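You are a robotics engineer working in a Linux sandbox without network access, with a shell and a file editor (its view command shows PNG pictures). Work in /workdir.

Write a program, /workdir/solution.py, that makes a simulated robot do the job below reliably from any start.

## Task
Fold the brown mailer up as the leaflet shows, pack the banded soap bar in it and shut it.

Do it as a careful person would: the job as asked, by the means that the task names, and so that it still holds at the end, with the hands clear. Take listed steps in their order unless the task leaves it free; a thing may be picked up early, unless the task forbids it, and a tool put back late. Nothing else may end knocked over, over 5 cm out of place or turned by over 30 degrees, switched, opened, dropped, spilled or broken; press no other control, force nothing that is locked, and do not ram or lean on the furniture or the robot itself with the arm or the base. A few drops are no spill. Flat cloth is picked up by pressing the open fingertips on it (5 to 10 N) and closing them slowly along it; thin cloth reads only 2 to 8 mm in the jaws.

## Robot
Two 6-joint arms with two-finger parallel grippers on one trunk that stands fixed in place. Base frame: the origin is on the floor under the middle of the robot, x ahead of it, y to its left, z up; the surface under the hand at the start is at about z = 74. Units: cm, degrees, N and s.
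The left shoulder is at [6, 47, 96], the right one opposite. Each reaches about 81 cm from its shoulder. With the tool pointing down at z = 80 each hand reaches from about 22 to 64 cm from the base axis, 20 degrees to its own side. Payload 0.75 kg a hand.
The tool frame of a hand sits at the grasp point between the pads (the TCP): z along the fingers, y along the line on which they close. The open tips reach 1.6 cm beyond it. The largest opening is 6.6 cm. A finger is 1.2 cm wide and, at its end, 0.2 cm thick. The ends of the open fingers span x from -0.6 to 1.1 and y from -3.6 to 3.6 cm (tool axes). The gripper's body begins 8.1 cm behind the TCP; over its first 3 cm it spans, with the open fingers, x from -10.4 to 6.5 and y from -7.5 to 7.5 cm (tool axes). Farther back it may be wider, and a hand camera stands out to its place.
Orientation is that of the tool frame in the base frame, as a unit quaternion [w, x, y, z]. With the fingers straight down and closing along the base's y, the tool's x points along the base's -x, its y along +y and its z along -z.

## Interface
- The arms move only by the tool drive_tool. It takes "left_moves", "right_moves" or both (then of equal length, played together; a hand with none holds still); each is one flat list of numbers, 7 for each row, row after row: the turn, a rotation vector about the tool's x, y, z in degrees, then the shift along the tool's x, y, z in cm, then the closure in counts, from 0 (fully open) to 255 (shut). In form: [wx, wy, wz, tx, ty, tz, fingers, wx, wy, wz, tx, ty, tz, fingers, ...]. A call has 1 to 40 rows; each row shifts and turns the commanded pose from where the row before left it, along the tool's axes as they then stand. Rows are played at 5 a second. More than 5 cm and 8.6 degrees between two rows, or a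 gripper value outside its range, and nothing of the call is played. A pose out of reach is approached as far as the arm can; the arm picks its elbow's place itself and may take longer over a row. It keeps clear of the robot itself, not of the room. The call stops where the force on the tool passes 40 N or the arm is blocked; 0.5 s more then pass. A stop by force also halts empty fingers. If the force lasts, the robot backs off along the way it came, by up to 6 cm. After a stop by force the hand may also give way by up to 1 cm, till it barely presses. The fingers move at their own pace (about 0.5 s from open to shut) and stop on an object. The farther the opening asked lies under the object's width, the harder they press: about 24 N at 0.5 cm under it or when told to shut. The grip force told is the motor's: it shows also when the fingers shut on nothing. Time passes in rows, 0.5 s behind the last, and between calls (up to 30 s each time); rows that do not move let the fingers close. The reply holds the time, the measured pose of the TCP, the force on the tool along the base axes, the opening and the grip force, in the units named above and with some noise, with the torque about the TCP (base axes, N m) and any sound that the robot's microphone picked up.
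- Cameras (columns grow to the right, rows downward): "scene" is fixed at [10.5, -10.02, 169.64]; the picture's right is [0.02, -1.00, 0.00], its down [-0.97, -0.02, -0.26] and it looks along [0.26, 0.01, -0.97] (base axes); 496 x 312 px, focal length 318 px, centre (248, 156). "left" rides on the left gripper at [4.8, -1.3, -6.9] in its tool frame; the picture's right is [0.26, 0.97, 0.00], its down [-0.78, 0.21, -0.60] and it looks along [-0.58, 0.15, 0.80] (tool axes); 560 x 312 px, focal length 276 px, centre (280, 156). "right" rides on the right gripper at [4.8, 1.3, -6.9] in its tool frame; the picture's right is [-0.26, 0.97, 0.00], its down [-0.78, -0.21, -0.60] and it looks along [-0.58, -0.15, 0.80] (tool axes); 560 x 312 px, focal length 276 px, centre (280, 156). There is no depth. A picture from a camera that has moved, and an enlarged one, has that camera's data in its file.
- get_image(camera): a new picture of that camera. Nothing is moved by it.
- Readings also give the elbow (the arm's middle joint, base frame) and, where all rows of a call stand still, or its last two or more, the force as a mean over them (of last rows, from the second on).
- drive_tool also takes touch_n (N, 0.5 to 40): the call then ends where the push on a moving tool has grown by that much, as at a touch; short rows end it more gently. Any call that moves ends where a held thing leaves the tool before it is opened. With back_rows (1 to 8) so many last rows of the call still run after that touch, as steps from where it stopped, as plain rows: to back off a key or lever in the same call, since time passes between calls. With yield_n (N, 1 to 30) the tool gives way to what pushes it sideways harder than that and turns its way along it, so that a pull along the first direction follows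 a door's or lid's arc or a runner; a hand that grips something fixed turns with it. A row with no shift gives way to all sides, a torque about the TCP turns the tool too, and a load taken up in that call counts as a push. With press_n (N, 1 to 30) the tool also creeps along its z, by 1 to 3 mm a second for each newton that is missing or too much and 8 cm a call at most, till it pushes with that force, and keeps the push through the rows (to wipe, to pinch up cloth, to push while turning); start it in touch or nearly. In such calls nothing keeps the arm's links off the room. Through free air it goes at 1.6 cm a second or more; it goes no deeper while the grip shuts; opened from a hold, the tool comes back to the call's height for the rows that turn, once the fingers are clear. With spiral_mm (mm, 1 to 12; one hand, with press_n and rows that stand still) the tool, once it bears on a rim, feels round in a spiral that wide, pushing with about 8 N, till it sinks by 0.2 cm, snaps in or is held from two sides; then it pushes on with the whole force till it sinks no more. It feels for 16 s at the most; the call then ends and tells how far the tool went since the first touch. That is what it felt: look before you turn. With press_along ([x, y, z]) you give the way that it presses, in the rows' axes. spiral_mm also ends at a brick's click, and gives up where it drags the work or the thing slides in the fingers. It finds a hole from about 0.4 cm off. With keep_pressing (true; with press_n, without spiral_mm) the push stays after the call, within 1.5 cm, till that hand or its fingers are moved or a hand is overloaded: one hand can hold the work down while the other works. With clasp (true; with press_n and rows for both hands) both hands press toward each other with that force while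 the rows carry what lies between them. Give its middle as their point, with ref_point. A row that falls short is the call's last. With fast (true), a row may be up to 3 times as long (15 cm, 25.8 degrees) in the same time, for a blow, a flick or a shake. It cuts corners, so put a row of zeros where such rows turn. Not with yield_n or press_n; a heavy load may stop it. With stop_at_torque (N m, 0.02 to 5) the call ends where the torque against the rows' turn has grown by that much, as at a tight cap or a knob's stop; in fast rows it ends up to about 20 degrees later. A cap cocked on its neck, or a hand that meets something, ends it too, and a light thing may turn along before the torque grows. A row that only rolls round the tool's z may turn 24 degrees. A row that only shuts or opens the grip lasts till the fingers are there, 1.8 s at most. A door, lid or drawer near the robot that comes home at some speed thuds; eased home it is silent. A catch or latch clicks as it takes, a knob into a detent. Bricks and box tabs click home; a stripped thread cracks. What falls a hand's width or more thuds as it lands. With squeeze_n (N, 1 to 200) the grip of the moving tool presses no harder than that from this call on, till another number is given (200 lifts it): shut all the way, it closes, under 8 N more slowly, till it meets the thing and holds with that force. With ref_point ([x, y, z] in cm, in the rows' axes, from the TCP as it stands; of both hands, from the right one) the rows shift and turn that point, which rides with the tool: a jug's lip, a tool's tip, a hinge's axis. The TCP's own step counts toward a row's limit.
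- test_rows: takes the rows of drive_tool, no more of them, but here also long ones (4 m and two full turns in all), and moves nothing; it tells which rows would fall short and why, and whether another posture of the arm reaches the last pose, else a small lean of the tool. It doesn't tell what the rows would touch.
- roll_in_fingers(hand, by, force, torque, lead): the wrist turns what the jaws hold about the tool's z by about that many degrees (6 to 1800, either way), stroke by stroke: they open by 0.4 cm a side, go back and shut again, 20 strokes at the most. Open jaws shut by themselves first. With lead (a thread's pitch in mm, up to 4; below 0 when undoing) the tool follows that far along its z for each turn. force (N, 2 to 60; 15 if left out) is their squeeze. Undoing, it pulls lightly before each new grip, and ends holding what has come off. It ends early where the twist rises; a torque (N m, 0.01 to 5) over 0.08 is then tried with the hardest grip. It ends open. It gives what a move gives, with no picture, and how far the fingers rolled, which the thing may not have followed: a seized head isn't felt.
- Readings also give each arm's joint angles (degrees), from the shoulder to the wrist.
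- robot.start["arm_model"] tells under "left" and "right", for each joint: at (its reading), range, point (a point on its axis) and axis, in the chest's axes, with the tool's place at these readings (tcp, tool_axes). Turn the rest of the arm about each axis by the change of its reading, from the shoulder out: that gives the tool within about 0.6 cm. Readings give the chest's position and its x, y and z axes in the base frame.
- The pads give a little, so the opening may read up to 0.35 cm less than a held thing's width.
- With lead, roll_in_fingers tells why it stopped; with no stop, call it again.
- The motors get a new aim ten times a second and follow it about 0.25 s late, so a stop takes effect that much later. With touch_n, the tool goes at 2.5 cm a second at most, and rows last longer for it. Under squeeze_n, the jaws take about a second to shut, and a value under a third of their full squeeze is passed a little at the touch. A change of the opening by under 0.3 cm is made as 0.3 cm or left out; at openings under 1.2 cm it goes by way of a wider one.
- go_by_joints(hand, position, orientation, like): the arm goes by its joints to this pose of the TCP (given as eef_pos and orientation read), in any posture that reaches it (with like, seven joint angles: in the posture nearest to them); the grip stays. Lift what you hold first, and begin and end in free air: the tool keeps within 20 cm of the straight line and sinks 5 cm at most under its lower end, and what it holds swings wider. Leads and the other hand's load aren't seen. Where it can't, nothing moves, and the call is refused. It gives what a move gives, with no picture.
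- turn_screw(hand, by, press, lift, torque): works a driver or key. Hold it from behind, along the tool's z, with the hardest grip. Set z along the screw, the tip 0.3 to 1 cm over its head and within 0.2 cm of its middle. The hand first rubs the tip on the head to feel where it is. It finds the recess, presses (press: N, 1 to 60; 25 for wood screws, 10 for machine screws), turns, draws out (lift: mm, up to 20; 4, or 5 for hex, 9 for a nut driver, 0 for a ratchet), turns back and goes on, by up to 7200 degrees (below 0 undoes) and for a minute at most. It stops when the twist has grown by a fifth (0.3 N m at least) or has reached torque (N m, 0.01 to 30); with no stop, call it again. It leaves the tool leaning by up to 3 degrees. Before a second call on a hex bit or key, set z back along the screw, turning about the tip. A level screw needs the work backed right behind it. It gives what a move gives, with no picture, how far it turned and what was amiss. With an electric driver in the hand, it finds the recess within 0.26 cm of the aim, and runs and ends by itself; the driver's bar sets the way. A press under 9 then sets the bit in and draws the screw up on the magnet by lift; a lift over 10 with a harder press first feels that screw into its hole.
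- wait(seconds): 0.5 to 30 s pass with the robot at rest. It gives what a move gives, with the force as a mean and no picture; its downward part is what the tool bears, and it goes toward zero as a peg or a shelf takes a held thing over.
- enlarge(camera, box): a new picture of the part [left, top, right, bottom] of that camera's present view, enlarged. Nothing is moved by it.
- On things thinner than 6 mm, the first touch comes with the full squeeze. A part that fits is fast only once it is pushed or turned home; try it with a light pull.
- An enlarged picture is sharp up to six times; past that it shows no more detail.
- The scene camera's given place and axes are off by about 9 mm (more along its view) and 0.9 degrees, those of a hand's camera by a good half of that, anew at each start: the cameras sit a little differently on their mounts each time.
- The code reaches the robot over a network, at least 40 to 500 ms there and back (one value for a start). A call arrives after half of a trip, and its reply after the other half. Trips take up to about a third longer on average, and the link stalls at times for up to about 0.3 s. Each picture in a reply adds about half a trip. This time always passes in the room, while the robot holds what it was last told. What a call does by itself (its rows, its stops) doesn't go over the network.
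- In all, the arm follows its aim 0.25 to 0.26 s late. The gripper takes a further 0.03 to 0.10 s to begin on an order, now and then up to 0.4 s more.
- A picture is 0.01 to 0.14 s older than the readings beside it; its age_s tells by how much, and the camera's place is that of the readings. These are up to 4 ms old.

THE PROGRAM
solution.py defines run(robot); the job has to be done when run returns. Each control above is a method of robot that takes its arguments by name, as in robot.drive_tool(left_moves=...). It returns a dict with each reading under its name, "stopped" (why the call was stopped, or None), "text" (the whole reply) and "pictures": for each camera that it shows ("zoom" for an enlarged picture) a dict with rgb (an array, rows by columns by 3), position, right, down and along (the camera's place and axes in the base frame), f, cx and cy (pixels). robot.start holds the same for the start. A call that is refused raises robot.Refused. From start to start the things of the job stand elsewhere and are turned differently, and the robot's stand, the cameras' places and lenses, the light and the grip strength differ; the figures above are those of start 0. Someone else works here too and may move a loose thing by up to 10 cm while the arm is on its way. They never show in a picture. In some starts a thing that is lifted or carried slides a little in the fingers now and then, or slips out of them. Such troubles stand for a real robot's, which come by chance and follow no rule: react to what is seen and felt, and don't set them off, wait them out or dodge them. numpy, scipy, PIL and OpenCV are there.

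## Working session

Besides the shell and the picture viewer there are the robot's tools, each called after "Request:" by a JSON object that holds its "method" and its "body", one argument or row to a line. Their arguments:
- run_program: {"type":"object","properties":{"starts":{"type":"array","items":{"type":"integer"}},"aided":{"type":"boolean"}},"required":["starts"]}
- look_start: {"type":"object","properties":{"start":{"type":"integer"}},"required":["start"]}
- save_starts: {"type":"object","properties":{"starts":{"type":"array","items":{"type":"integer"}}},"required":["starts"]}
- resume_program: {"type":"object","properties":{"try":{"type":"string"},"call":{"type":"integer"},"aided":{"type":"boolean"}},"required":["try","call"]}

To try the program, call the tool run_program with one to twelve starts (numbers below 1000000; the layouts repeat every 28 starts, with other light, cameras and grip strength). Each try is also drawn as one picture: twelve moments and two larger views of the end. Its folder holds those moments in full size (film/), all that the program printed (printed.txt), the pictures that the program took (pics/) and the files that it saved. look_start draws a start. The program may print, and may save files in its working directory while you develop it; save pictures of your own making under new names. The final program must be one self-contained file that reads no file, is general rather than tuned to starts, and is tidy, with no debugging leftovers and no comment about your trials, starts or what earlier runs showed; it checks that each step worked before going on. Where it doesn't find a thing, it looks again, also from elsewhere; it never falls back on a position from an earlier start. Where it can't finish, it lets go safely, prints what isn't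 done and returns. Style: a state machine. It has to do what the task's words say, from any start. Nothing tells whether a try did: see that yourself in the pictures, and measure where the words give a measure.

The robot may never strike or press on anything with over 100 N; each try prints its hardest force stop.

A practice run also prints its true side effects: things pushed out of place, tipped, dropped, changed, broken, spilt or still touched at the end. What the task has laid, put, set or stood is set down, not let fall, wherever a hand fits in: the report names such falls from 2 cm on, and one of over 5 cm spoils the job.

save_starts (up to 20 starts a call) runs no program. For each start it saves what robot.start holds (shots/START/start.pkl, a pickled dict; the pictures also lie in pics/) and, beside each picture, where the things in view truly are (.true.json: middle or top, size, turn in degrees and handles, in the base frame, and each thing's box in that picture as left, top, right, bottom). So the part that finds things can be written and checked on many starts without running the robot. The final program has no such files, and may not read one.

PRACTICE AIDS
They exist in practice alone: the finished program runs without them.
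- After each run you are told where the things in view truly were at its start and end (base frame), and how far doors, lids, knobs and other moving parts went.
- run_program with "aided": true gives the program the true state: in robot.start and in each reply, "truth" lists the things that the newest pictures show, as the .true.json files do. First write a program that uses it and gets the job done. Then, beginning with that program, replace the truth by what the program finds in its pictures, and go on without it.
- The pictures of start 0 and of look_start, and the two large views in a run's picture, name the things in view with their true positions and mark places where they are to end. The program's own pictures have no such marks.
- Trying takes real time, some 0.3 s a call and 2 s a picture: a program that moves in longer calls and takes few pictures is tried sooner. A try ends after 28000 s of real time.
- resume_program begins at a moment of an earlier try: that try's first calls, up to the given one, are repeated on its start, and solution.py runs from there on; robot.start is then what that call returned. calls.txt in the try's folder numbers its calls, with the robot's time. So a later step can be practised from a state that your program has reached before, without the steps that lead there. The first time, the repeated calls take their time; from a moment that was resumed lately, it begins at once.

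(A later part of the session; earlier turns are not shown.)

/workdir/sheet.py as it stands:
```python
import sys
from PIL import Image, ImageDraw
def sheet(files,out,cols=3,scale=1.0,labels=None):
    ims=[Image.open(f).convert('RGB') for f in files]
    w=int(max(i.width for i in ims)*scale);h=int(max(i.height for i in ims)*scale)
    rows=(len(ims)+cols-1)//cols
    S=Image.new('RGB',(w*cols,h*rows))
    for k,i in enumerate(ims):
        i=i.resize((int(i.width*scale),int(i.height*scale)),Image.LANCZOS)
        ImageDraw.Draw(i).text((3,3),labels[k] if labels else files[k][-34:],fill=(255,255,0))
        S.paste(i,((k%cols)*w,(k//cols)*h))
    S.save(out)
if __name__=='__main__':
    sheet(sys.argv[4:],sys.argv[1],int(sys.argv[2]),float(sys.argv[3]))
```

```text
truly, at the start (base frame, cm): brown mailer middle [34.7, 1.7, 74.1], turned -61.0 degrees; banded soap bar middle [49.6, -24.3, 75.5], turned -3.0 degrees; brown mailer inside top [35.1, 1.9, 74.3], turned -61.0 degrees; guest soap middle [38.8, -37.0, 76.7], turned -88.0 degrees; guest soap middle [44.8, -37.0, 76.7], turned -93.0 degrees; guest soap middle [32.8, -37.0, 76.7], turned -92.0 degrees; guest soap middle [26.8, -37.0, 76.7], turned -87.0 degrees; brown mailer right inner wall middle [43.2, -13.8, 74.1], turned to -0.0 degrees (shut 90.0, open 0.0); brown mailer left outer wall middle [29.2, 11.9, 74.1], turned to -0.0 degrees (shut 90.0, open 0.0); brown mailer left front ear middle [22.8, 7.4, 74.1], turned to -0.0 degrees (shut 90.0, open 0.0); brown mailer left wall top middle [27.7, 14.6, 74.1], turned to -0.0 degrees (shut 90.0, open 0.0); brown mailer right wall top middle [41.8, -11.2, 74.1], turned to -0.0 degrees (shut 90.0, open 0.0); brown mailer left inner wall middle [26.3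, 17.2, 74.1], turned to -0.0 degrees (shut 90.0, open 0.0); brown mailer front wall middle [27.8, -2.1, 74.1], turned to 0.0 degrees (shut 90.0, open 0.0); brown mailer right front ear middle [33.1, -11.4, 74.1], turned to -0.0 degrees (shut 90.0, open 0.0); brown mailer left back ear middle [36.4, 14.8, 74.1], turned to 0.0 degrees (shut 90.0, open 0.0)
truly, at the end (base frame, cm): guest soap middle [32.8, -37.0, 76.7], turned -92.0 degrees; guest soap middle [26.8, -37.0, 76.7], turned -87.0 degrees; guest soap middle [38.8, -37.0, 76.7], turned -88.0 degrees; brown mailer right wall top middle [32.7, -12.7, 79.7], turned to 80.1 degrees (shut 90.0, open 0.0); guest soap middle [44.8, -37.0, 76.7], turned -93.0 degrees; brown mailer right outer wall middle [32.7, -13.0, 76.9], turned to 89.6 degrees (shut 90.0, open 0.0); brown mailer right inner wall middle [32.7, -12.3, 77.1], turned to 99.1 degrees (shut 90.0, open 0.0); brown mailer right lid wing middle [32.8, -11.7, 77.4], turned to 93.4 degrees (shut 90.0, open 0.0); brown mailer left wall top middle [32.4, 4.4, 79.7], turned to 80.6 degrees (shut 90.0, open 0.0); brown mailer lid middle [32.6, -4.2, 79.4], turned to 91.3 degrees (shut 90.0, open 0.0); brown mailer left outer wall middle [32.4, 4.7, 76.9], turned to 89.6 degrees (shut 90.0, open 0.0); brown mailer left inner wall middle [32.4, 4.0, 77.1], turned to 98.5 degrees (shut 90.0, open 0.0); brown mailer front wall middle [27.4, -4.3, 76.9], turned to 89.1 degrees (shut 90.0, open 0.0); brown mailer tuck flap middle [27.7, -4.3, 76.8], turned to 88.2 degrees (shut 90.0, open 0.0); brown mailer back wall middle [37.6, -4.1, 76.9], turned to 91.3 degrees (shut 90.0, open 0.0); washcloth middle [34.1, -57.7, 76.0], its own corners [[35.4, -57.5, 74.5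], [42.8, -65.9, 74.5], [22.0, -57.0, 74.5], [34.5, -43.8, 74.6]], 40% lying open
truly, parts that move: brown mailer right inner wall turns from 90 (shut) to 0 (open) degrees: -0 at the start, -0 to 111.3 on the way, 99.1 at the end; brown mailer left outer wall turns from 90 (shut) to 0 (open) degrees: -0 at the start, -0 to 90.5 on the way, 89.6 at the end; brown mailer left front ear turns from 90 (shut) to 0 (open) degrees: -0 at the start, -7.8 to 145.9 on the way, 89.4 at the end; brown mailer left wall top turns from 90 (shut) to 0 (open) degrees: -0 at the start, -0 to 96.3 on the way, 80.6 at the end; brown mailer right wall top turns from 90 (shut) to 0 (open) degrees: -0 at the start, -0.3 to 98.3 on the way, 80.1 at the end; brown mailer left inner wall turns from 90 (shut) to 0 (open) degrees: -0 at the start, -0.1 to 110.3 on the way, 98.5 at the end; brown mailer front wall turns from 90 (shut) to 0 (open) degrees: 0 at the start, 0 to 138.5 on the way, 89.1 at the end; brown mailer right front ear turns from 90 (shut) to 0 (open) degrees: -0 at the start, -7.8 to 145.6 on the way, 89.4 at the end
the soap bar is packed and the mailer is shut

start 409: the program ran to its end; ended at 1315 s after 597 calls; force stops 0; side effects: none; picture: runs/141_start409/film.png
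truly, at the start (base frame, cm): brown mailer middle [35.0, -3.7, 74.1], turned -66.0 degrees; banded soap bar middle [40.8, -26.8, 75.5], turned 7.0 degrees; brown mailer inside top [35.3, -3.5, 74.3], turned -66.0 degrees; guest soap middle [38.8, -37.0, 76.7], turned -88.0 degrees; guest soap middle [32.8, -37.0, 76.7], turned -92.0 degrees; guest soap middle [44.8, -37.0, 76.7], turned -93.0 degrees; brown mailer left back ear middle [37.7, 9.3, 74.1], turned to 0.0 degrees (shut 90.0, open 0.0); brown mailer left outer wall middle [30.2, 6.9, 74.1], turned to -0.0 degrees (shut 90.0, open 0.0); guest soap middle [26.8, -37.0, 76.7], turned -87.0 degrees; brown mailer back wall middle [42.2, -0.4, 74.1], turned to -0.0 degrees (shut 90.0, open 0.0); brown mailer left wall top middle [29.0, 9.7, 74.1], turned to -0.0 degrees (shut 90.0, open 0.0); brown mailer left inner wall middle [27.8, 12.5, 74.1], turned to -0.0 degrees (shut 90.0, open 0.0); brown mailer left front ear middle [23.5, 3.0, 74.1], turned to -0.0 degrees (shut 90.0, open 0.0); brown mailer left lid wing middle [45.4, 11.6, 74.1], turned to 0.0 degrees (shut 90.0, open 0.0); brown mailer front wall middle [27.8, -6.9, 74.1], turned to 0.0 degrees (shut 90.0, open 0.0); brown mailer lid middle [49.3, 2.7, 74.1], turned to -0.0 degrees (shut 90.0, open 0.0)
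truly, at the end (base frame, cm): guest soap middle [32.8, -37.0, 76.7], turned -92.0 degrees; guest soap middle [26.8, -37.0, 76.7], turned -87.0 degrees; guest soap middle [38.8, -37.0, 76.7], turned -88.0 degrees; guest soap middle [44.8, -37.0, 76.7], turned -93.0 degrees; brown mailer right wall top middle [32.3, -11.8, 79.7], turned to 80.6 degrees (shut 90.0, open 0.0); brown mailer right outer wall middle [32.3, -12.2, 76.9], turned to 89.6 degrees (shut 90.0, open 0.0); brown mailer right inner wall middle [32.3, -11.5, 77.1], turned to 98.6 degrees (shut 90.0, open 0.0); brown mailer right lid wing middle [32.4, -10.9, 77.4], turned to 94.6 degrees (shut 90.0, open 0.0); brown mailer left wall top middle [32.4, 5.2, 79.7], turned to 82.6 degrees (shut 90.0, open 0.0); brown mailer left outer wall middle [32.4, 5.5, 76.9], turned to 89.5 degrees (shut 90.0, open 0.0); brown mailer left inner wall middle [32.4, 4.8, 77.1], turned to 96.6 degrees (shut 90.0, open 0.0); brown mailer lid middle [32.4, -3.3, 79.4], turned to 91.3 degrees (shut 90.0, open 0.0); brown mailer tuck flap middle [27.5, -3.3, 76.8], turned to 88.2 degrees (shut 90.0, open 0.0); brown mailer front wall middle [27.2, -3.3, 76.9], turned to 89.1 degrees (shut 90.0, open 0.0); brown mailer back wall middle [37.5, -3.3, 76.9], turned to 91.3 degrees (shut 90.0, open 0.0); washcloth middle [34.1, -57.7, 76.0], its own corners [[35.4, -57.5, 74.5], [42.9, -65.9, 74.5], [22.1, -57.0, 74.5], [34.6, -43.8, 74.6]], 40% lying open
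truly, parts that move: brown mailer left back ear turns from 90 (shut) to 0 (open) degrees: 0 at the start, -26 to 138 on the way, 89.5 at the end; brown mailer left outer wall turns from 90 (shut) to 0 (open) degrees: -0 at the start, -0 to 90.5 on the way, 89.5 at the end; brown mailer back wall turns from 90 (shut) to 0 (open) degrees: -0 at the start, -0 to 147.2 on the way, 91.3 at the end; brown mailer left wall top turns from 90 (shut) to 0 (open) degrees: -0 at the start, -0 to 97.4 on the way, 82.6 at the end; brown mailer left inner wall turns from 90 (shut) to 0 (open) degrees: -0 at the start, -0.1 to 110.5 on the way, 96.6 at the end; brown mailer left front ear turns from 90 (shut) to 0 (open) degrees: -0 at the start, -5.8 to 148.7 on the way, 89.4 at the end; brown mailer left lid wing turns from 90 (shut) to 0 (open) degrees: 0 at the start, -0.6 to 163.3 on the way, 94.2 at the end; brown mailer front wall turns from 90 (shut) to 0 (open) degrees: 0 at the start, 0 to 137.5 on the way, 89.1 at the end
the soap bar is packed and the mailer is shut

start 410: the program ran to its end; ended at 1230 s after 592 calls; force stops 0; side effects: none; picture: runs/141_start410/film.png
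truly, at the start (base frame, cm): brown mailer middle [33.6, -6.5, 74.1], turned -97.0 degrees; banded soap bar middle [28.1, -30.0, 75.5], turned -179.0 degrees; brown mailer inside top [34.0, -6.5, 74.3], turned -97.0 degrees; guest soap middle [38.8, -42.0, 76.7], turned -88.0 degrees; guest soap middle [44.8, -42.0, 76.7], turned -93.0 degrees; guest soap middle [32.8, -42.0, 76.7], turned -92.0 degrees; guest soap middle [26.8, -42.0, 76.7], turned -87.0 degrees; brown mailer left front ear middle [27.1, 5.1, 74.1], turned to -0.0 degrees (shut 90.0, open 0.0); brown mailer left outer wall middle [35.0, 5.0, 74.1], turned to -0.0 degrees (shut 90.0, open 0.0); brown mailer left wall top middle [35.3, 8.1, 74.1], turned to -0.0 degrees (shut 90.0, open 0.0); brown mailer front wall middle [25.8, -5.6, 74.1], turned to 0.0 degrees (shut 90.0, open 0.0); brown mailer right inner wall middle [31.5, -24.1, 74.1], turned to -0.0 degrees (shut 90.0, open 0.0); brown mailer left inner wall middle [35.7, 11.1, 74.1], turned to -0.0 degrees (shut 90.0, open 0.0); brown mailer right wall top middle [31.9, -21.1, 74.1], turned to -0.0 degrees (shut 90.0, open 0.0); brown mailer left back ear middle [42.6, 3.3, 74.1], turned to 0.0 degrees (shut 90.0, open 0.0); brown mailer right back ear middle [40.0, -18.1, 74.1], turned to 0.0 degrees (shut 90.0, open 0.0)
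truly, at the end (base frame, cm): brown mailer middle [32.7, -7.2, 74.1], turned -90.0 degrees; guest soap middle [32.8, -42.0, 76.7], turned -92.0 degrees; guest soap middle [26.8, -42.0, 76.7], turned -87.0 degrees; guest soap middle [38.8, -42.0, 76.7], turned -88.0 degrees; brown mailer right wall top middle [32.7, -15.7, 79.7], turned to 80.9 degrees (shut 90.0, open 0.0); guest soap middle [44.8, -42.0, 76.7], turned -93.0 degrees; brown mailer right outer wall middle [32.7, -16.0, 76.9], turned to 89.6 degrees (shut 90.0, open 0.0); brown mailer right inner wall middle [32.7, -15.3, 77.1], turned to 98.3 degrees (shut 90.0, open 0.0); brown mailer right lid wing middle [32.7, -14.7, 77.4], turned to 94.0 degrees (shut 90.0, open 0.0); brown mailer left wall top middle [32.7, 1.4, 79.7], turned to 80.9 degrees (shut 90.0, open 0.0); brown mailer left outer wall middle [32.7, 1.7, 76.9], turned to 89.6 degrees (shut 90.0, open 0.0); brown mailer lid middle [32.7, -7.2, 79.4], turned to 91.3 degrees (shut 90.0, open 0.0); brown mailer left inner wall middle [32.7, 1.0, 77.1], turned to 98.2 degrees (shut 90.0, open 0.0); brown mailer front wall middle [27.5, -7.2, 76.9], turned to 89.1 degrees (shut 90.0, open 0.0); brown mailer back wall middle [37.7, -7.2, 76.9], turned to 91.4 degrees (shut 90.0, open 0.0); washcloth middle [34.1, -62.7, 76.0], its own corners [[35.4, -62.5, 74.5], [42.9, -70.9, 74.5], [22.1, -62.0, 74.5], [34.6, -48.8, 74.6]], 40% lying open
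truly, parts that move: brown mailer left front ear turns from 90 (shut) to 0 (open) degrees: -0 at the start, -5.8 to 152.7 on the way, 89.4 at the end; brown mailer left outer wall turns from 90 (shut) to 0 (open) degrees: -0 at the start, -0 to 90.5 on the way, 89.6 at the end; brown mailer left wall top turns from 90 (shut) to 0 (open) degrees: -0 at the start, -0 to 98.6 on the way, 80.9 at the end; brown mailer front wall turns from 90 (shut) to 0 (open) degrees: 0 at the start, 0 to 137.5 on the way, 89.1 at the end; brown mailer right inner wall turns from 90 (shut) to 0 (open) degrees: -0 at the start, -0 to 110.8 on the way, 98.3 at the end; brown mailer left inner wall turns from 90 (shut) to 0 (open) degrees: -0 at the start, -0 to 110.8 on the way, 98.2 at the end; brown mailer right wall top turns from 90 (shut) to 0 (open) degrees: -0 at the start, -0.3 to 98.1 on the way, 80.9 at the end; brown mailer left back ear turns from 90 (shut) to 0 (open) degrees: 0 at the start, -34.5 to 142.1 on the way, 89.5 at the end
the soap bar is packed and the mailer is shut

start 419: the program ran to its end; ended at 1475 s after 641 calls; force stops 0; side effects: none; picture: runs/141_start419/film.png
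truly, at the start (base frame, cm): brown mailer middle [39.6, 7.7, 74.1], turned -55.0 degrees; banded soap bar middle [64.4, -12.1, 75.5], turned -128.0 degrees; brown mailer inside top [40.0, 7.9, 74.3], turned -55.0 degrees; brown mailer left front ear middle [27.1, 12.1, 74.1], turned to -0.0 degrees (shut 90.0, open 0.0); brown mailer left outer wall middle [33.0, 17.2, 74.1], turned to -0.0 degrees (shut 90.0, open 0.0); brown mailer left wall top middle [31.2, 19.7, 74.1], turned to -0.0 degrees (shut 90.0, open 0.0); brown mailer front wall middle [33.2, 3.2, 74.1], turned to 0.0 degrees (shut 90.0, open 0.0); brown mailer left inner wall middle [29.5, 22.2, 74.1], turned to -0.0 degrees (shut 90.0, open 0.0); brown mailer left back ear middle [39.9, 20.9, 74.1], turned to 0.0 degrees (shut 90.0, open 0.0); brown mailer back wall middle [46.1, 12.2, 74.1], turned to -0.0 degrees (shut 90.0, open 0.0); brown mailer right front ear middle [39.4, -5.6, 74.1], turned to -0.0 degrees (shut 90.0, open 0.0); brown mailer right outer wall middle [46.2, -1.8, 74.1], turned to -0.0 degrees (shut 90.0, open 0.0); brown mailer left lid wing middle [47.0, 24.6, 74.1], turned to 0.0 degrees (shut 90.0, open 0.0); brown mailer lid middle [52.5, 16.6, 74.1], turned to -0.0 degrees (shut 90.0, open 0.0); brown mailer right wall top middle [48.0, -4.4, 74.1], turned to -0.0 degrees (shut 90.0, open 0.0); brown mailer right back ear middle [52.1, 3.3, 74.1], turned to 0.0 degrees (shut 90.0, open 0.0)
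truly, at the end (base frame, cm): brown mailer right wall top middle [34.4, -1.4, 79.7], turned to 81.6 degrees (shut 90.0, open 0.0); brown mailer left wall top middle [36.8, 15.5, 79.7], turned to 80.7 degrees (shut 90.0, open 0.0); brown mailer right outer wall middle [34.4, -1.7, 76.9], turned to 89.5 degrees (shut 90.0, open 0.0); brown mailer right inner wall middle [34.5, -1.0, 77.1], turned to 97.6 degrees (shut 90.0, open 0.0); brown mailer left outer wall middle [36.9, 15.8, 76.9], turned to 89.6 degrees (shut 90.0, open 0.0); brown mailer right lid wing middle [34.6, -0.6, 77.4], turned to 90.6 degrees (shut 90.0, open 0.0); brown mailer left inner wall middle [36.8, 15.1, 77.1], turned to 98.5 degrees (shut 90.0, open 0.0); brown mailer lid middle [35.6, 7.0, 79.4], turned to 91.3 degrees (shut 90.0, open 0.0); brown mailer back wall middle [40.6, 6.3, 76.9], turned to 91.4 degrees (shut 90.0, open 0.0); guest soap middle [66.2, -21.4, 76.7], turned -41.0 degrees; brown mailer front wall middle [30.5, 7.8, 76.9], turned to 89.1 degrees (shut 90.0, open 0.0); guest soap middle [70.6, -17.1, 76.7], turned -47.0 degrees; mailer leaflet middle [77.7, 34.8, 87.3], turned -49.0 degrees; guest soap middle [74.8, -12.9, 76.7], turned -43.0 degrees
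truly, parts that move: brown mailer left front ear turns from 90 (shut) to 0 (open) degrees: -0 at the start, -6.9 to 147.2 on the way, 89.4 at the end; brown mailer left outer wall turns from 90 (shut) to 0 (open) degrees: -0 at the start, -0 to 90.5 on the way, 89.6 at the end; brown mailer left wall top turns from 90 (shut) to 0 (open) degrees: -0 at the start, -0 to 98.1 on the way, 80.7 at the end; brown mailer front wall turns from 90 (shut) to 0 (open) degrees: 0 at the start, 0 to 138 on the way, 89.1 at the end; brown mailer left inner wall turns from 90 (shut) to 0 (open) degrees: -0 at the start, -0 to 109.9 on the way, 98.5 at the end; brown mailer left back ear turns from 90 (shut) to 0 (open) degrees: 0 at the start, -27.8 to 140.5 on the way, 89.5 at the end; brown mailer back wall turns from 90 (shut) to 0 (open) degrees: -0 at the start, -0 to 148.2 on the way, 91.4 at the end; brown mailer right front ear turns from 90 (shut) to 0 (open) degrees: -0 at the start, -6.9 to 150.1 on the way, 89.4 at the end
the soap bar is packed and the mailer is shut
```

```bash
cd /workdir; ls runs/141_start401/pics/*.png | tail -95 | xargs -n1 basename | tr '\n' ' '; echo; awk '/^def attempt/{f=1} f{print}' dev/task.py; awk '/^State = |^STATES/{f=1} /^def attempt/{f=0} f{print}' dev/task.py
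```

```text
334_right.png 335_zoom.png 350_left.png 351_right.png 352_zoom.png 355_left.png 356_right.png 357_zoom.png 374_left.png 375_right.png 376_zoom.png 381_left.png 382_right.png 383_zoom.png 397_left.png 398_right.png 399_zoom.png 400_zoom.png 402_right.png 407_right.png 416_left.png 417_right.png 418_zoom.png 419_zoom.png 421_right.png 426_right.png 432_left.png 433_right.png 434_zoom.png 446_left.png 447_right.png 448_zoom.png 452_left.png 453_right.png 454_zoom.png 461_left.png 462_right.png 463_zoom.png 464_zoom.png 466_right.png 472_right.png 477_left.png 478_right.png 479_zoom.png 486_left.png 487_right.png 488_zoom.png 494_left.png 495_right.png 496_zoom.png 498_left.png 499_right.png 500_zoom.png 503_left.png 504_right.png 505_zoom.png 512_left.png 513_right.png 514_zoom.png 515_zoom.png 517_right.png 519_right.png 521_right.png 523_right.png 525_right.png 534_left.png 535_right.png 536_zoom.png 537_zoom.png 539_right.png 541_right.png 543_right.png 545_right.png 547_right.png 557_left.png 558_right.png 559_zoom.png 560_zoom.png 562_right.png 564_right.png 566_right.png 568_right.png 570_right.png 579_left.png 580_right.png 581_zoom.png 582_zoom.png 584_right.png 586_right.png 588_right.png 590_right.png 592_right.png 602_left.png 603_right.png 604_zoom.png 
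def attempt(job, state):
    """One go at a state: put the mailer in place, act, look; tells whether the state's work is seen done."""
    try:
        if state.place is not None:
            job.bring_to(job.site(state.place), exactly=job.go > 2)
        state.act(job)
        job.look(*state.parts)
    except (Trouble, job.robot.Refused) as trouble:
        print(f"{state.task}: {trouble}")
        job.say("TROUBLE", state.task, trouble)  #DEV
        job.note("trouble", force=True)  #DEV
        job.back_off()
        if not job.box:
            return False
        job.look(*state.parts)
    return state.done(job)


def work_through(job, agenda):
    """Take the states in turn. One that fails is tried again, after those before it whose work has come undone."""
    tries = Counter()
    while agenda and tries[agenda[0]] < TRIES:
        state = STATES[agenda[0]]
        job.begin(state.task, tries[state.task])  #DEV
        tries[state.task] += 1
        job.go = tries[state.task]
        if attempt(job, state):
            del agenda[0]
        else:
            agenda[:0] = [task for task in state.needs if not STATES[task].done(job)]


def run(robot):
    job, agenda = Job(robot), list(STATES)
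    try:
        work_through(job, agenda)
    except (Lost, Trouble, robot.Refused) as trouble:
        print(trouble)
        with suppress(Trouble, robot.Refused):
            job.back_off()
    print("not done: " + ", ".join(agenda) if agenda else "the soap bar is packed and the mailer is shut")
State = namedtuple("State", "task place act parts done needs", defaults=[()])
TRIES = 7


def folded(**ranges):
    """Test that these panels' folds lie within their ranges."""
    return lambda job: all(low <= job.box.folds[panel.replace("_", " ")] <= high for panel, (low, high) in ranges.items())


def ears_state(side):
    ears = {f"{side} {wall} ear": (least, 130) for wall, least in EAR_IN.items()}
    return State(f"fold the {side} ears in", CORNERING, lambda job: job.fold_ears(side), ["front", "back", *ears], folded(**ears))


def side_states(side, place):
    def raised(job):
        outer, top, inner = (job.box.folds[panel] for panel in side_folds(side, *LOCKED))
        return outer + 0.3 * (top + inner) > 30
    return [State(f"raise the {side} wall", place, lambda job: job.raise_side(side), [f"{side} outer", "front"], raised, [f"fold the {side} ears in"]),
            State(f"roll the {side} wall in", place, lambda job: job.fold_side(side), [side, "front", "back"],
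                  lambda job: job.box.locked(f"{side} outer"), [f"raise the {side} wall"])]


def wing_state(side):
    return State(f"fold the {side} wing", PACKING, lambda job: job.fold_wing(side), ["lid", f"{side} wing"],
                 folded(**{f"{side} wing": (82, 120)}), ["turn the wings in"])


STATES = {state.task: state for state in (
    State("find the flat mailer", None, Job.survey, [], lambda job: True),
    State("lift the front wall", PRYING, Job.lift_front, ["front"], folded(front=(17, 110))),
    State("fold the front wall up", FOLDING, Job.fold_front, ["front"], folded(front=(62, 110)), ["lift the front wall"]),
    State("raise the back wall", FOLDING, Job.raise_back, ["front", "back", "lid"], folded(back=(60, 110))),
    State("crease the back wall", FOLDING, Job.crease_back, ["back", "lid", "left back ear", "right back ear"],
          folded(back=(78, 110)), ["raise the back wall"]),
    ears_state("left"),
    ears_state("right"),
    *side_states("left", CORNERING),
    *side_states("right", TURNED),
    State("open the lid wide", None, Job.open_lid, ["lid"], folded(lid=(-60, -33))),
    State("pack the soap bar", PACKING, Job.pack_soap, ["lid"], lambda job: soap_inside(job.box, job.views)),
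    State("fold the tuck flap", PACKING, Job.fold_tuck, ["lid", "tuck"], folded(tuck=(52, 90))),
    State("turn the wings in", PACKING, Job.turn_wings, ["lid", "left wing", "right wing"],
          folded(left_wing=(WING_TURNED, 120), right_wing=(WING_TURNED, 120))),
    wing_state("right"),
    wing_state("left"),
    State("bring the lid forward", PACKING, Job.lower_lid, ["lid"], folded(lid=(10, 120))),
    State("shut the lid", PACKING, Job.shut_lid, ["closure"], lambda job: job.pressed and job.box.folds["lid"] > 86, ["bring the lid forward"]),
)}
```

View /workdir/runs/141_start401/film.png

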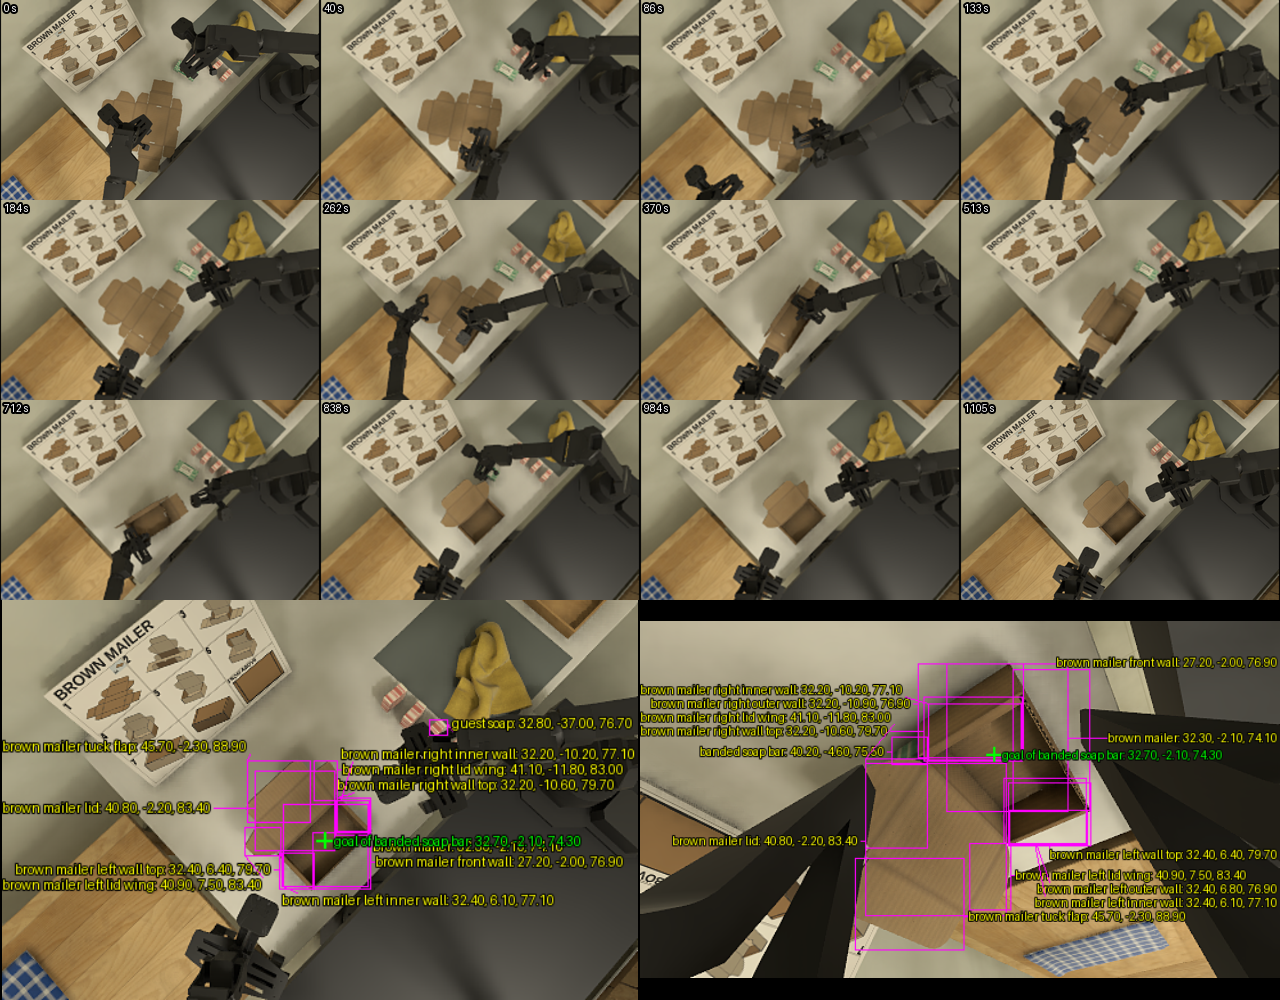

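```bash
cd /workdir; python3 sheet.py /tmp/s.png 4 0.75 $(for n in 400_zoom 407_right 419_zoom 421_right 426_right 434_zoom 448_zoom 454_zoom 464_zoom 466_right 472_right 479_zoom 488_zoom 496_zoom 500_zoom 514_zoom; do echo runs/141_start401/pics/$n.png; done)
```

```text
(no output)
```

View /tmp/s.png

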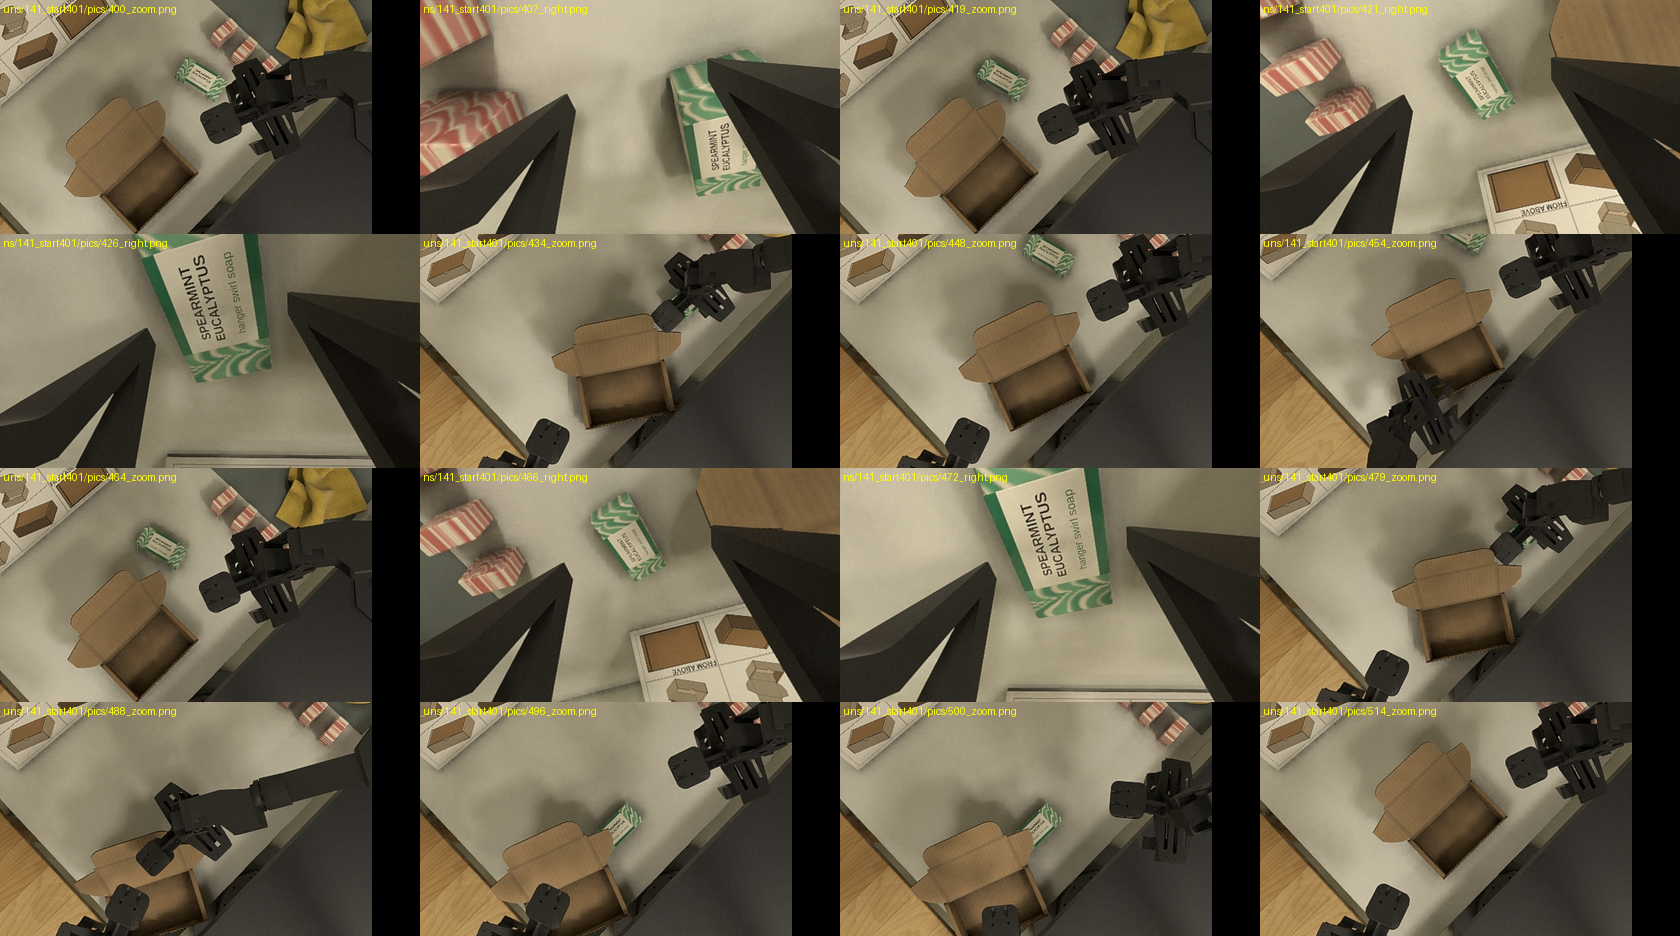

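```bash
cd /workdir; cat dev/box.py; cat dev/coll.py; cat dev/soapscan.py; awk '/def open_lid/{f=1} /def sight_soap/{f=0} f{print}' dev/task.py
```

```text
# ---------------------------------------------------------------- the mailer

CARD = 0.3


def _panels():
    """name: (parent, a point on its crease, the way out across the crease, outline) on the flat blank."""
    def across(*half):
        return [*half, *[(x, -y) for x, y in half[::-1]]]

    def along(*half):
        return [*half, *[(-x, y) for x, y in half[::-1]]]

    panels = {
        "base": (None, (-5.15, 0), (1, 0), across((-5.15, 8.82), (5.14, 8.82))),
        "front": ("base", (-5.15, 0), (-1, 0), across((-9.9, 0.4), (-10.6, 1.0), (-10.6, 8.55), (-5.15, 8.55))),
        "back": ("base", (5.14, 0), (1, 0), across((5.14, 8.55), (10.65, 8.55))),
        "lid": ("back", (10.65, 0), (1, 0), across((10.65, 7.8), (20.61, 7.8))),
        "tuck": ("lid", (20.61, 0), (1, 0), across((20.61, 7.3), (23.6, 7.3), (24.5, 7.05), (25.2, 6.4), (25.45, 5.5))),
    }
    ear = [(5.5, 8.5), (5.5, 12.95), (5.85, 13.3), (8.85, 13.3), (10.3, 10.7), (10.45, 8.5)]
    wing = [(10.8, 7.72), (10.9, 8.2), (11.4, 9.3), (12.3, 10.35), (13.6, 11.4), (15.25, 12.38), (18.35, 12.38), (20.05, 7.72)]
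    for side, s in SIDE.items():
        for name, parent, crease, outline in (
                ("front ear", "front", 8.5, [(-x, y) for x, y in ear]),
                ("back ear", "back", 8.5, ear),
                ("wing", "lid", 7.72, wing),
                ("outer", "base", 8.82, along((-5.25, 8.82), (-5.25, 14.34))),
                ("top", f"{side} outer", 14.34, along((-4.92, 14.34), (-4.92, 15.01))),
                ("inner", f"{side} top", 15.01, along((-4.89, 15.01), (-4.6, 20.38), (-0.95, 20.38), (-0.9, 20.68)))):
            panels[f"{side} {name}"] = (parent, (0, s * crease), (0, s), [(x, s * y) for x, y in outline])
    return panels


def _rims(spacing=0.5):
    """Points along the panels' edges: which panel, where on the blank, and the way out there."""
    rims = []
    for index, (*_, outline) in enumerate(PANELS.values()):
        corners = np.array([(x, y, 0.0) for x, y in outline])
        sense = np.sign(cross(corners, np.roll(corners, -1, 0))[:, 2].sum())
        for a, b in zip(corners, np.roll(corners, -1, 0)):
            length = np.linalg.norm(b - a)
            if length > 1.0:
                way = unit(b - a)
                rims += [(index, a + way * t, sense * cross(way, UP)) for t in np.linspace(0.3, length - 0.3, int(length / spacing))]
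    return [np.array(column) for column in zip(*rims)]


PANELS = _panels()
RIM_PANEL, RIM_SPOT, RIM_OUT = _rims()
LOCKED = (90.0, 81.0, 99.0)     # outer wall, top and inner wall of a side whose tab is in its slot


def side_folds(side, outer, top, inner):
    return {f"{side} outer": outer, f"{side} top": top, f"{side} inner": inner}


def locked_folds(side):
    return {**side_folds(side, *LOCKED), **dict.fromkeys(("front", "back", f"{side} front ear", f"{side} back ear"), 89.0)}


class Mailer:
    """Where the mailer's base lies, and how far each crease is folded."""

    def __init__(self, x, y, yaw, folds=None):
        self.centre, self.yaw = vec(x, y, TABLE), yaw
        self.folds = {**dict.fromkeys(PANELS, 0.0), **(folds or {})}

    @property
    def place(self):
        return vec(*self.centre[:2], self.yaw)

    def locked(self, panel):
        """Whether a side wall whose tab is in its slot holds this panel fast."""
        return any(panel in locked_folds(side) and side_folds(side, *LOCKED).items() <= self.folds.items() for side in HANDS)

    def frame(self, panel="base", folds=None):
        """Rotation and shift that take points of the flat blank to where that panel has them."""
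        parent, crease, out, _ = PANELS[panel]
        R, t = self.frame(parent, folds) if parent else (rz(self.yaw), self.centre)
        angle = (folds or {}).get(panel, self.folds[panel])
        fold, pivot = turn((out[1] * angle, -out[0] * angle, 0)), vec(*crease, CARD / 2)
        return R @ fold, t + R @ (pivot - fold @ pivot)

    def point(self, x, y, z, panel="base", folds=None):
        R, t = self.frame(panel, folds)
        return t + R @ vec(x, y, z)

    def way(self, x, y, z):
        return rz(self.yaw) @ vec(x, y, z)

    def axes(self, z, x):
        return tool_axes(self.way(*z), self.way(*x))

    def points(self, panels, spots):
        """Where spots of the blank are now, given the numbers of their panels."""
        R, t = map(np.array, zip(*map(self.frame, PANELS)))
        return np.einsum("nij,nj->ni", R[panels], spots) + t[panels]

    def faces(self):
        """Corners of both faces of every panel."""
        for panel, (*_, outline) in PANELS.items():
            R, t = self.frame(panel)
            for z in (0.0, CARD):
                yield np.array([(x, y, z) for x, y in outline]) @ R.T + t

# ---- clearance checks (development)
from scipy.spatial import ConvexHull
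import itertools
def _box(x,y,z): return np.array(list(itertools.product(x,y,z)),float)
def hand_parts(name,gap):
    g=gap/2; P={}
    for s in (1,-1):
        P[f'finger{s:+d}']=np.vstack([_box((-.15,1.05),(s*g,s*(g+.2)),(1.6,)),_box((-3.7,2.5),(s*(g+.4),s*(g+2.9)),(-5.3,)),_box((-3,1.5),(s*(g+.4),s*(g+2.6)),(-7.8,))])
    P['rail']=_box((-3,2.5),(-7.5,7.5),(-7.8,-10.6)); P['motor']=_box((-4.4,3.2),(-3.5,3.5),(-9,-21))
    P['dummy']=_box((-11,-4),(-2.4,2.4),(-8.3,-13.3)); c=-1.3*SIDE[name]; P['cam']=_box((2.5,6.5),(c-1.4,c+1.4),(-6.5,-9.7))
    return P
from scipy.optimize import nnls
def hull_dist(A,B):
    D=(A[:,None]-B[None]).reshape(-1,3); lam,_=nnls(np.vstack([D.T,np.full(len(D),1e3)]),np.array([0,0,0,1e3]))
    return float(np.linalg.norm(lam@D/lam.sum()))
def arm_world(arm,q,gap):
    p,R=arm.pose(q); W={k:v@R.T+p for k,v in hand_parts(arm.name,gap).items()}
    _,_,ax,pt=arm.chain(q+arm.offsets); wr=p-20*R[:,2]; el=pt[2]+arm.shift
    u=unit(wr-el); a=ax[2]; b=cross(u,a); W['forearm']=np.array([c+i*2.8*a+j*2.8*b for c in (el,wr+2*u) for i in(1,-1) for j in (1,-1)])
    return W
ROOM={'beam':_box((-10,17),(-70,70),(76,83.3)),'table':_box((19,80),(-80,23),(70,74)),'leaflet':np.array([(x,y,z) for y in(-20,18) for x,z in((62,74),(72,99),(82,74))],float),
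      'wood':_box((18,62),(24,80),(70,75.1)),'guests':_box((25.5,46),(-40,-34.3),(74,79.4))}
def box_world(m):
    return {k:np.array([m.point(x,y,z,k) for x,y in PANELS[k][3] for z in (0,CARD)]) for k in PANELS}
def clearances(H,m,qs,gaps,moving,extra={}):
    W={h:arm_world(H[h],qs[h],gaps[h]) for h in HANDS}; B=box_world(m) if m else {}; out={}
    def test(key,A,C):
        if (A.min(0)-C.max(0)).max()>2.5 or (C.min(0)-A.max(0)).max()>2.5: return
        out[key]=min(out.get(key,9),hull_dist(A,C))
    for h in moving:
        for k,A in W[h].items():
            for n,C in {**ROOM,**extra}.items():
                if n=='table':
                    if not k.startswith('finger'): out[f'{h[0]}.{k}/table']=A[:,2].min()-TABLE
                else: test(f'{h[0]}.{k}/{n}',A,C)
            for n,C in B.items():
                if C[:,2].max()>TABLE+0.5: test(f'{h[0]}.{k}/{n}',A,C)
    for k,A in W['left'].items():
        for n,C in W['right'].items(): test(f'l.{k}/r.{n}',A,C)
    return out
def draw_state(H,m,qs,gaps,extra={},size=420):
    objs=[(v,(150,150,150)) for k,v in ROOM.items() if k!='table']+[(v,(60,200,60)) for v in extra.values()]+[(v,(60,120,190)) for v in box_world(m).values()]
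    for h,c in (('left',(200,60,40)),('right',(40,40,200))): objs+=[(v,c) for v in arm_world(H[h],qs[h],gaps[h]).values()]
    ims=[]; c0=m.centre+[3,0,10]; sc=size/64
    for u,v in (((0,-1,0),(-1,0,0)),((0,-1,0),(0,0,-1)),((1,0,0),(0,0,-1))):
        im=np.full((size,size,3),255,np.uint8); Mx=np.array([u,v],float).T
        if v[2]: cv2.line(im,(0,int(size/2+10*sc)),(size,int(size/2+10*sc)),(0,0,0),1)
        for A,c in objs: cv2.polylines(im,[cv2.convexHull(((A-c0)@Mx*sc+size/2).astype(np.int32))],True,c,1,cv2.LINE_AA)
        ims.append(im if not v[2] else im[int(size*.2):int(size*.7)])
    return np.hstack([ims[0],np.vstack(ims[1:])[:size]])
import sys,pickle
exec(''.join(open(f'/workdir/dev/{f}.py').read() for f in('core','box','see','task')))
np.set_printoptions(precision=0,suppress=True,linewidth=200)
class Rob:
    start=pickle.load(open('/workdir/shots/5/start.pkl','rb'))
job=Job(Rob()); H=job.hands; A=H['right']
def case(slant,xy,yaw,share):
    job.eyes.top=Top(45,24.5,-.6) if slant else Top(0,19.5,23.5); A.stretch=56.3 if slant else 58.3
    box=Mailer(*job.site(PACKING))
    point,upright=vec(*xy,75.1),rz(yaw)@DOWN
    take=Aim(point,A.leaned(point,upright),SHUT)
    full=rotvec(upright.T@take.R); tilt=np.clip(full,-24,24)
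    put=Aim(box.point(0,abs(tilt[1])/20,CARD+1.1),rz(box.yaw+90)@DOWN@turn(tilt),SHUT)
    beside=put.but(box.way(-1,-21,1.3))
    try: A.goal=A.readings_for(take)
    except Trouble: return 'T',full
    A.aim=take.but(1.5*UP)
    way=[A.aim.but(share*(beside.point-A.aim.point)),beside,put.but(box.way(-1,-17.5,3)),put.but(box.way(-1,-16,7.2)),put.but(6.8*UP),put]
    try: rows,_=H._trace({'right':way},2.5)
    except Trouble as e: return 'X',full
    q=np.array([r[0] for r in rows['right']])
    return ('5' if q[:,4].min()<12 else '4' if abs(q[:,3]).max()>165 else '6' if abs(q[:,5]).max()>165 else '.'),full
for slant,centre in((1,(63,-13)),(0,(44,-27))):
    for share in(1,.5,.25):
        print('slant',slant,'share',share)
        for dx in(-8,0,8):
            print('  '.join(''.join(case(slant,(centre[0]+dx,centre[1]+dy),yaw,share)[0] for yaw in range(-80,91,10)) for dy in(-8,0,8)))
print([case(1,(64.4,-12.1),y,1) for y in (25,52,75)])
    def open_lid(self):
        """Push the lid back, so that it stays out of the way."""
        box, hands, peak = self.box, self.hands, -80

        def aim(angle, force=0.0):
            R = self.held("right", np.interp(-angle, (0, 60), (55, 45)), 5, 0)
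            return self.poke("lid", {"lid": angle}, (19.6, -3.5), R, force, face=-1)
        pinch = self.pinch_front("left", 3.0, 26, -1)
        if (np.abs(box.place - self.site(PACKING)) > (0.5, 0.5, 2.0)).any():
            self.slide("left", self.site(PACKING))
            box, pinch = self.box, hands["left"].aim
        hands.move({"left": pinch.but(push=(0, 0, -14))}, free=False)
        before = aim(20)
        hands.travel({"right": before.but(-8 * before.R[:, 2])})
        hands.move({"right": before})
        self.together("right", [aim(a, 1.5) for a in np.linspace(0, peak, 7)], step=1.2)
        self.robot.wait(seconds=3)
        self.note("opened", "right")  #DEV
        self.together("right", [aim(a) for a in np.linspace(peak + 10, -15, 4)], step=2.5)
        box.folds["lid"] = spring_back(peak)
        self.withdraw("right")
        self.let_go("left", back=8)
```

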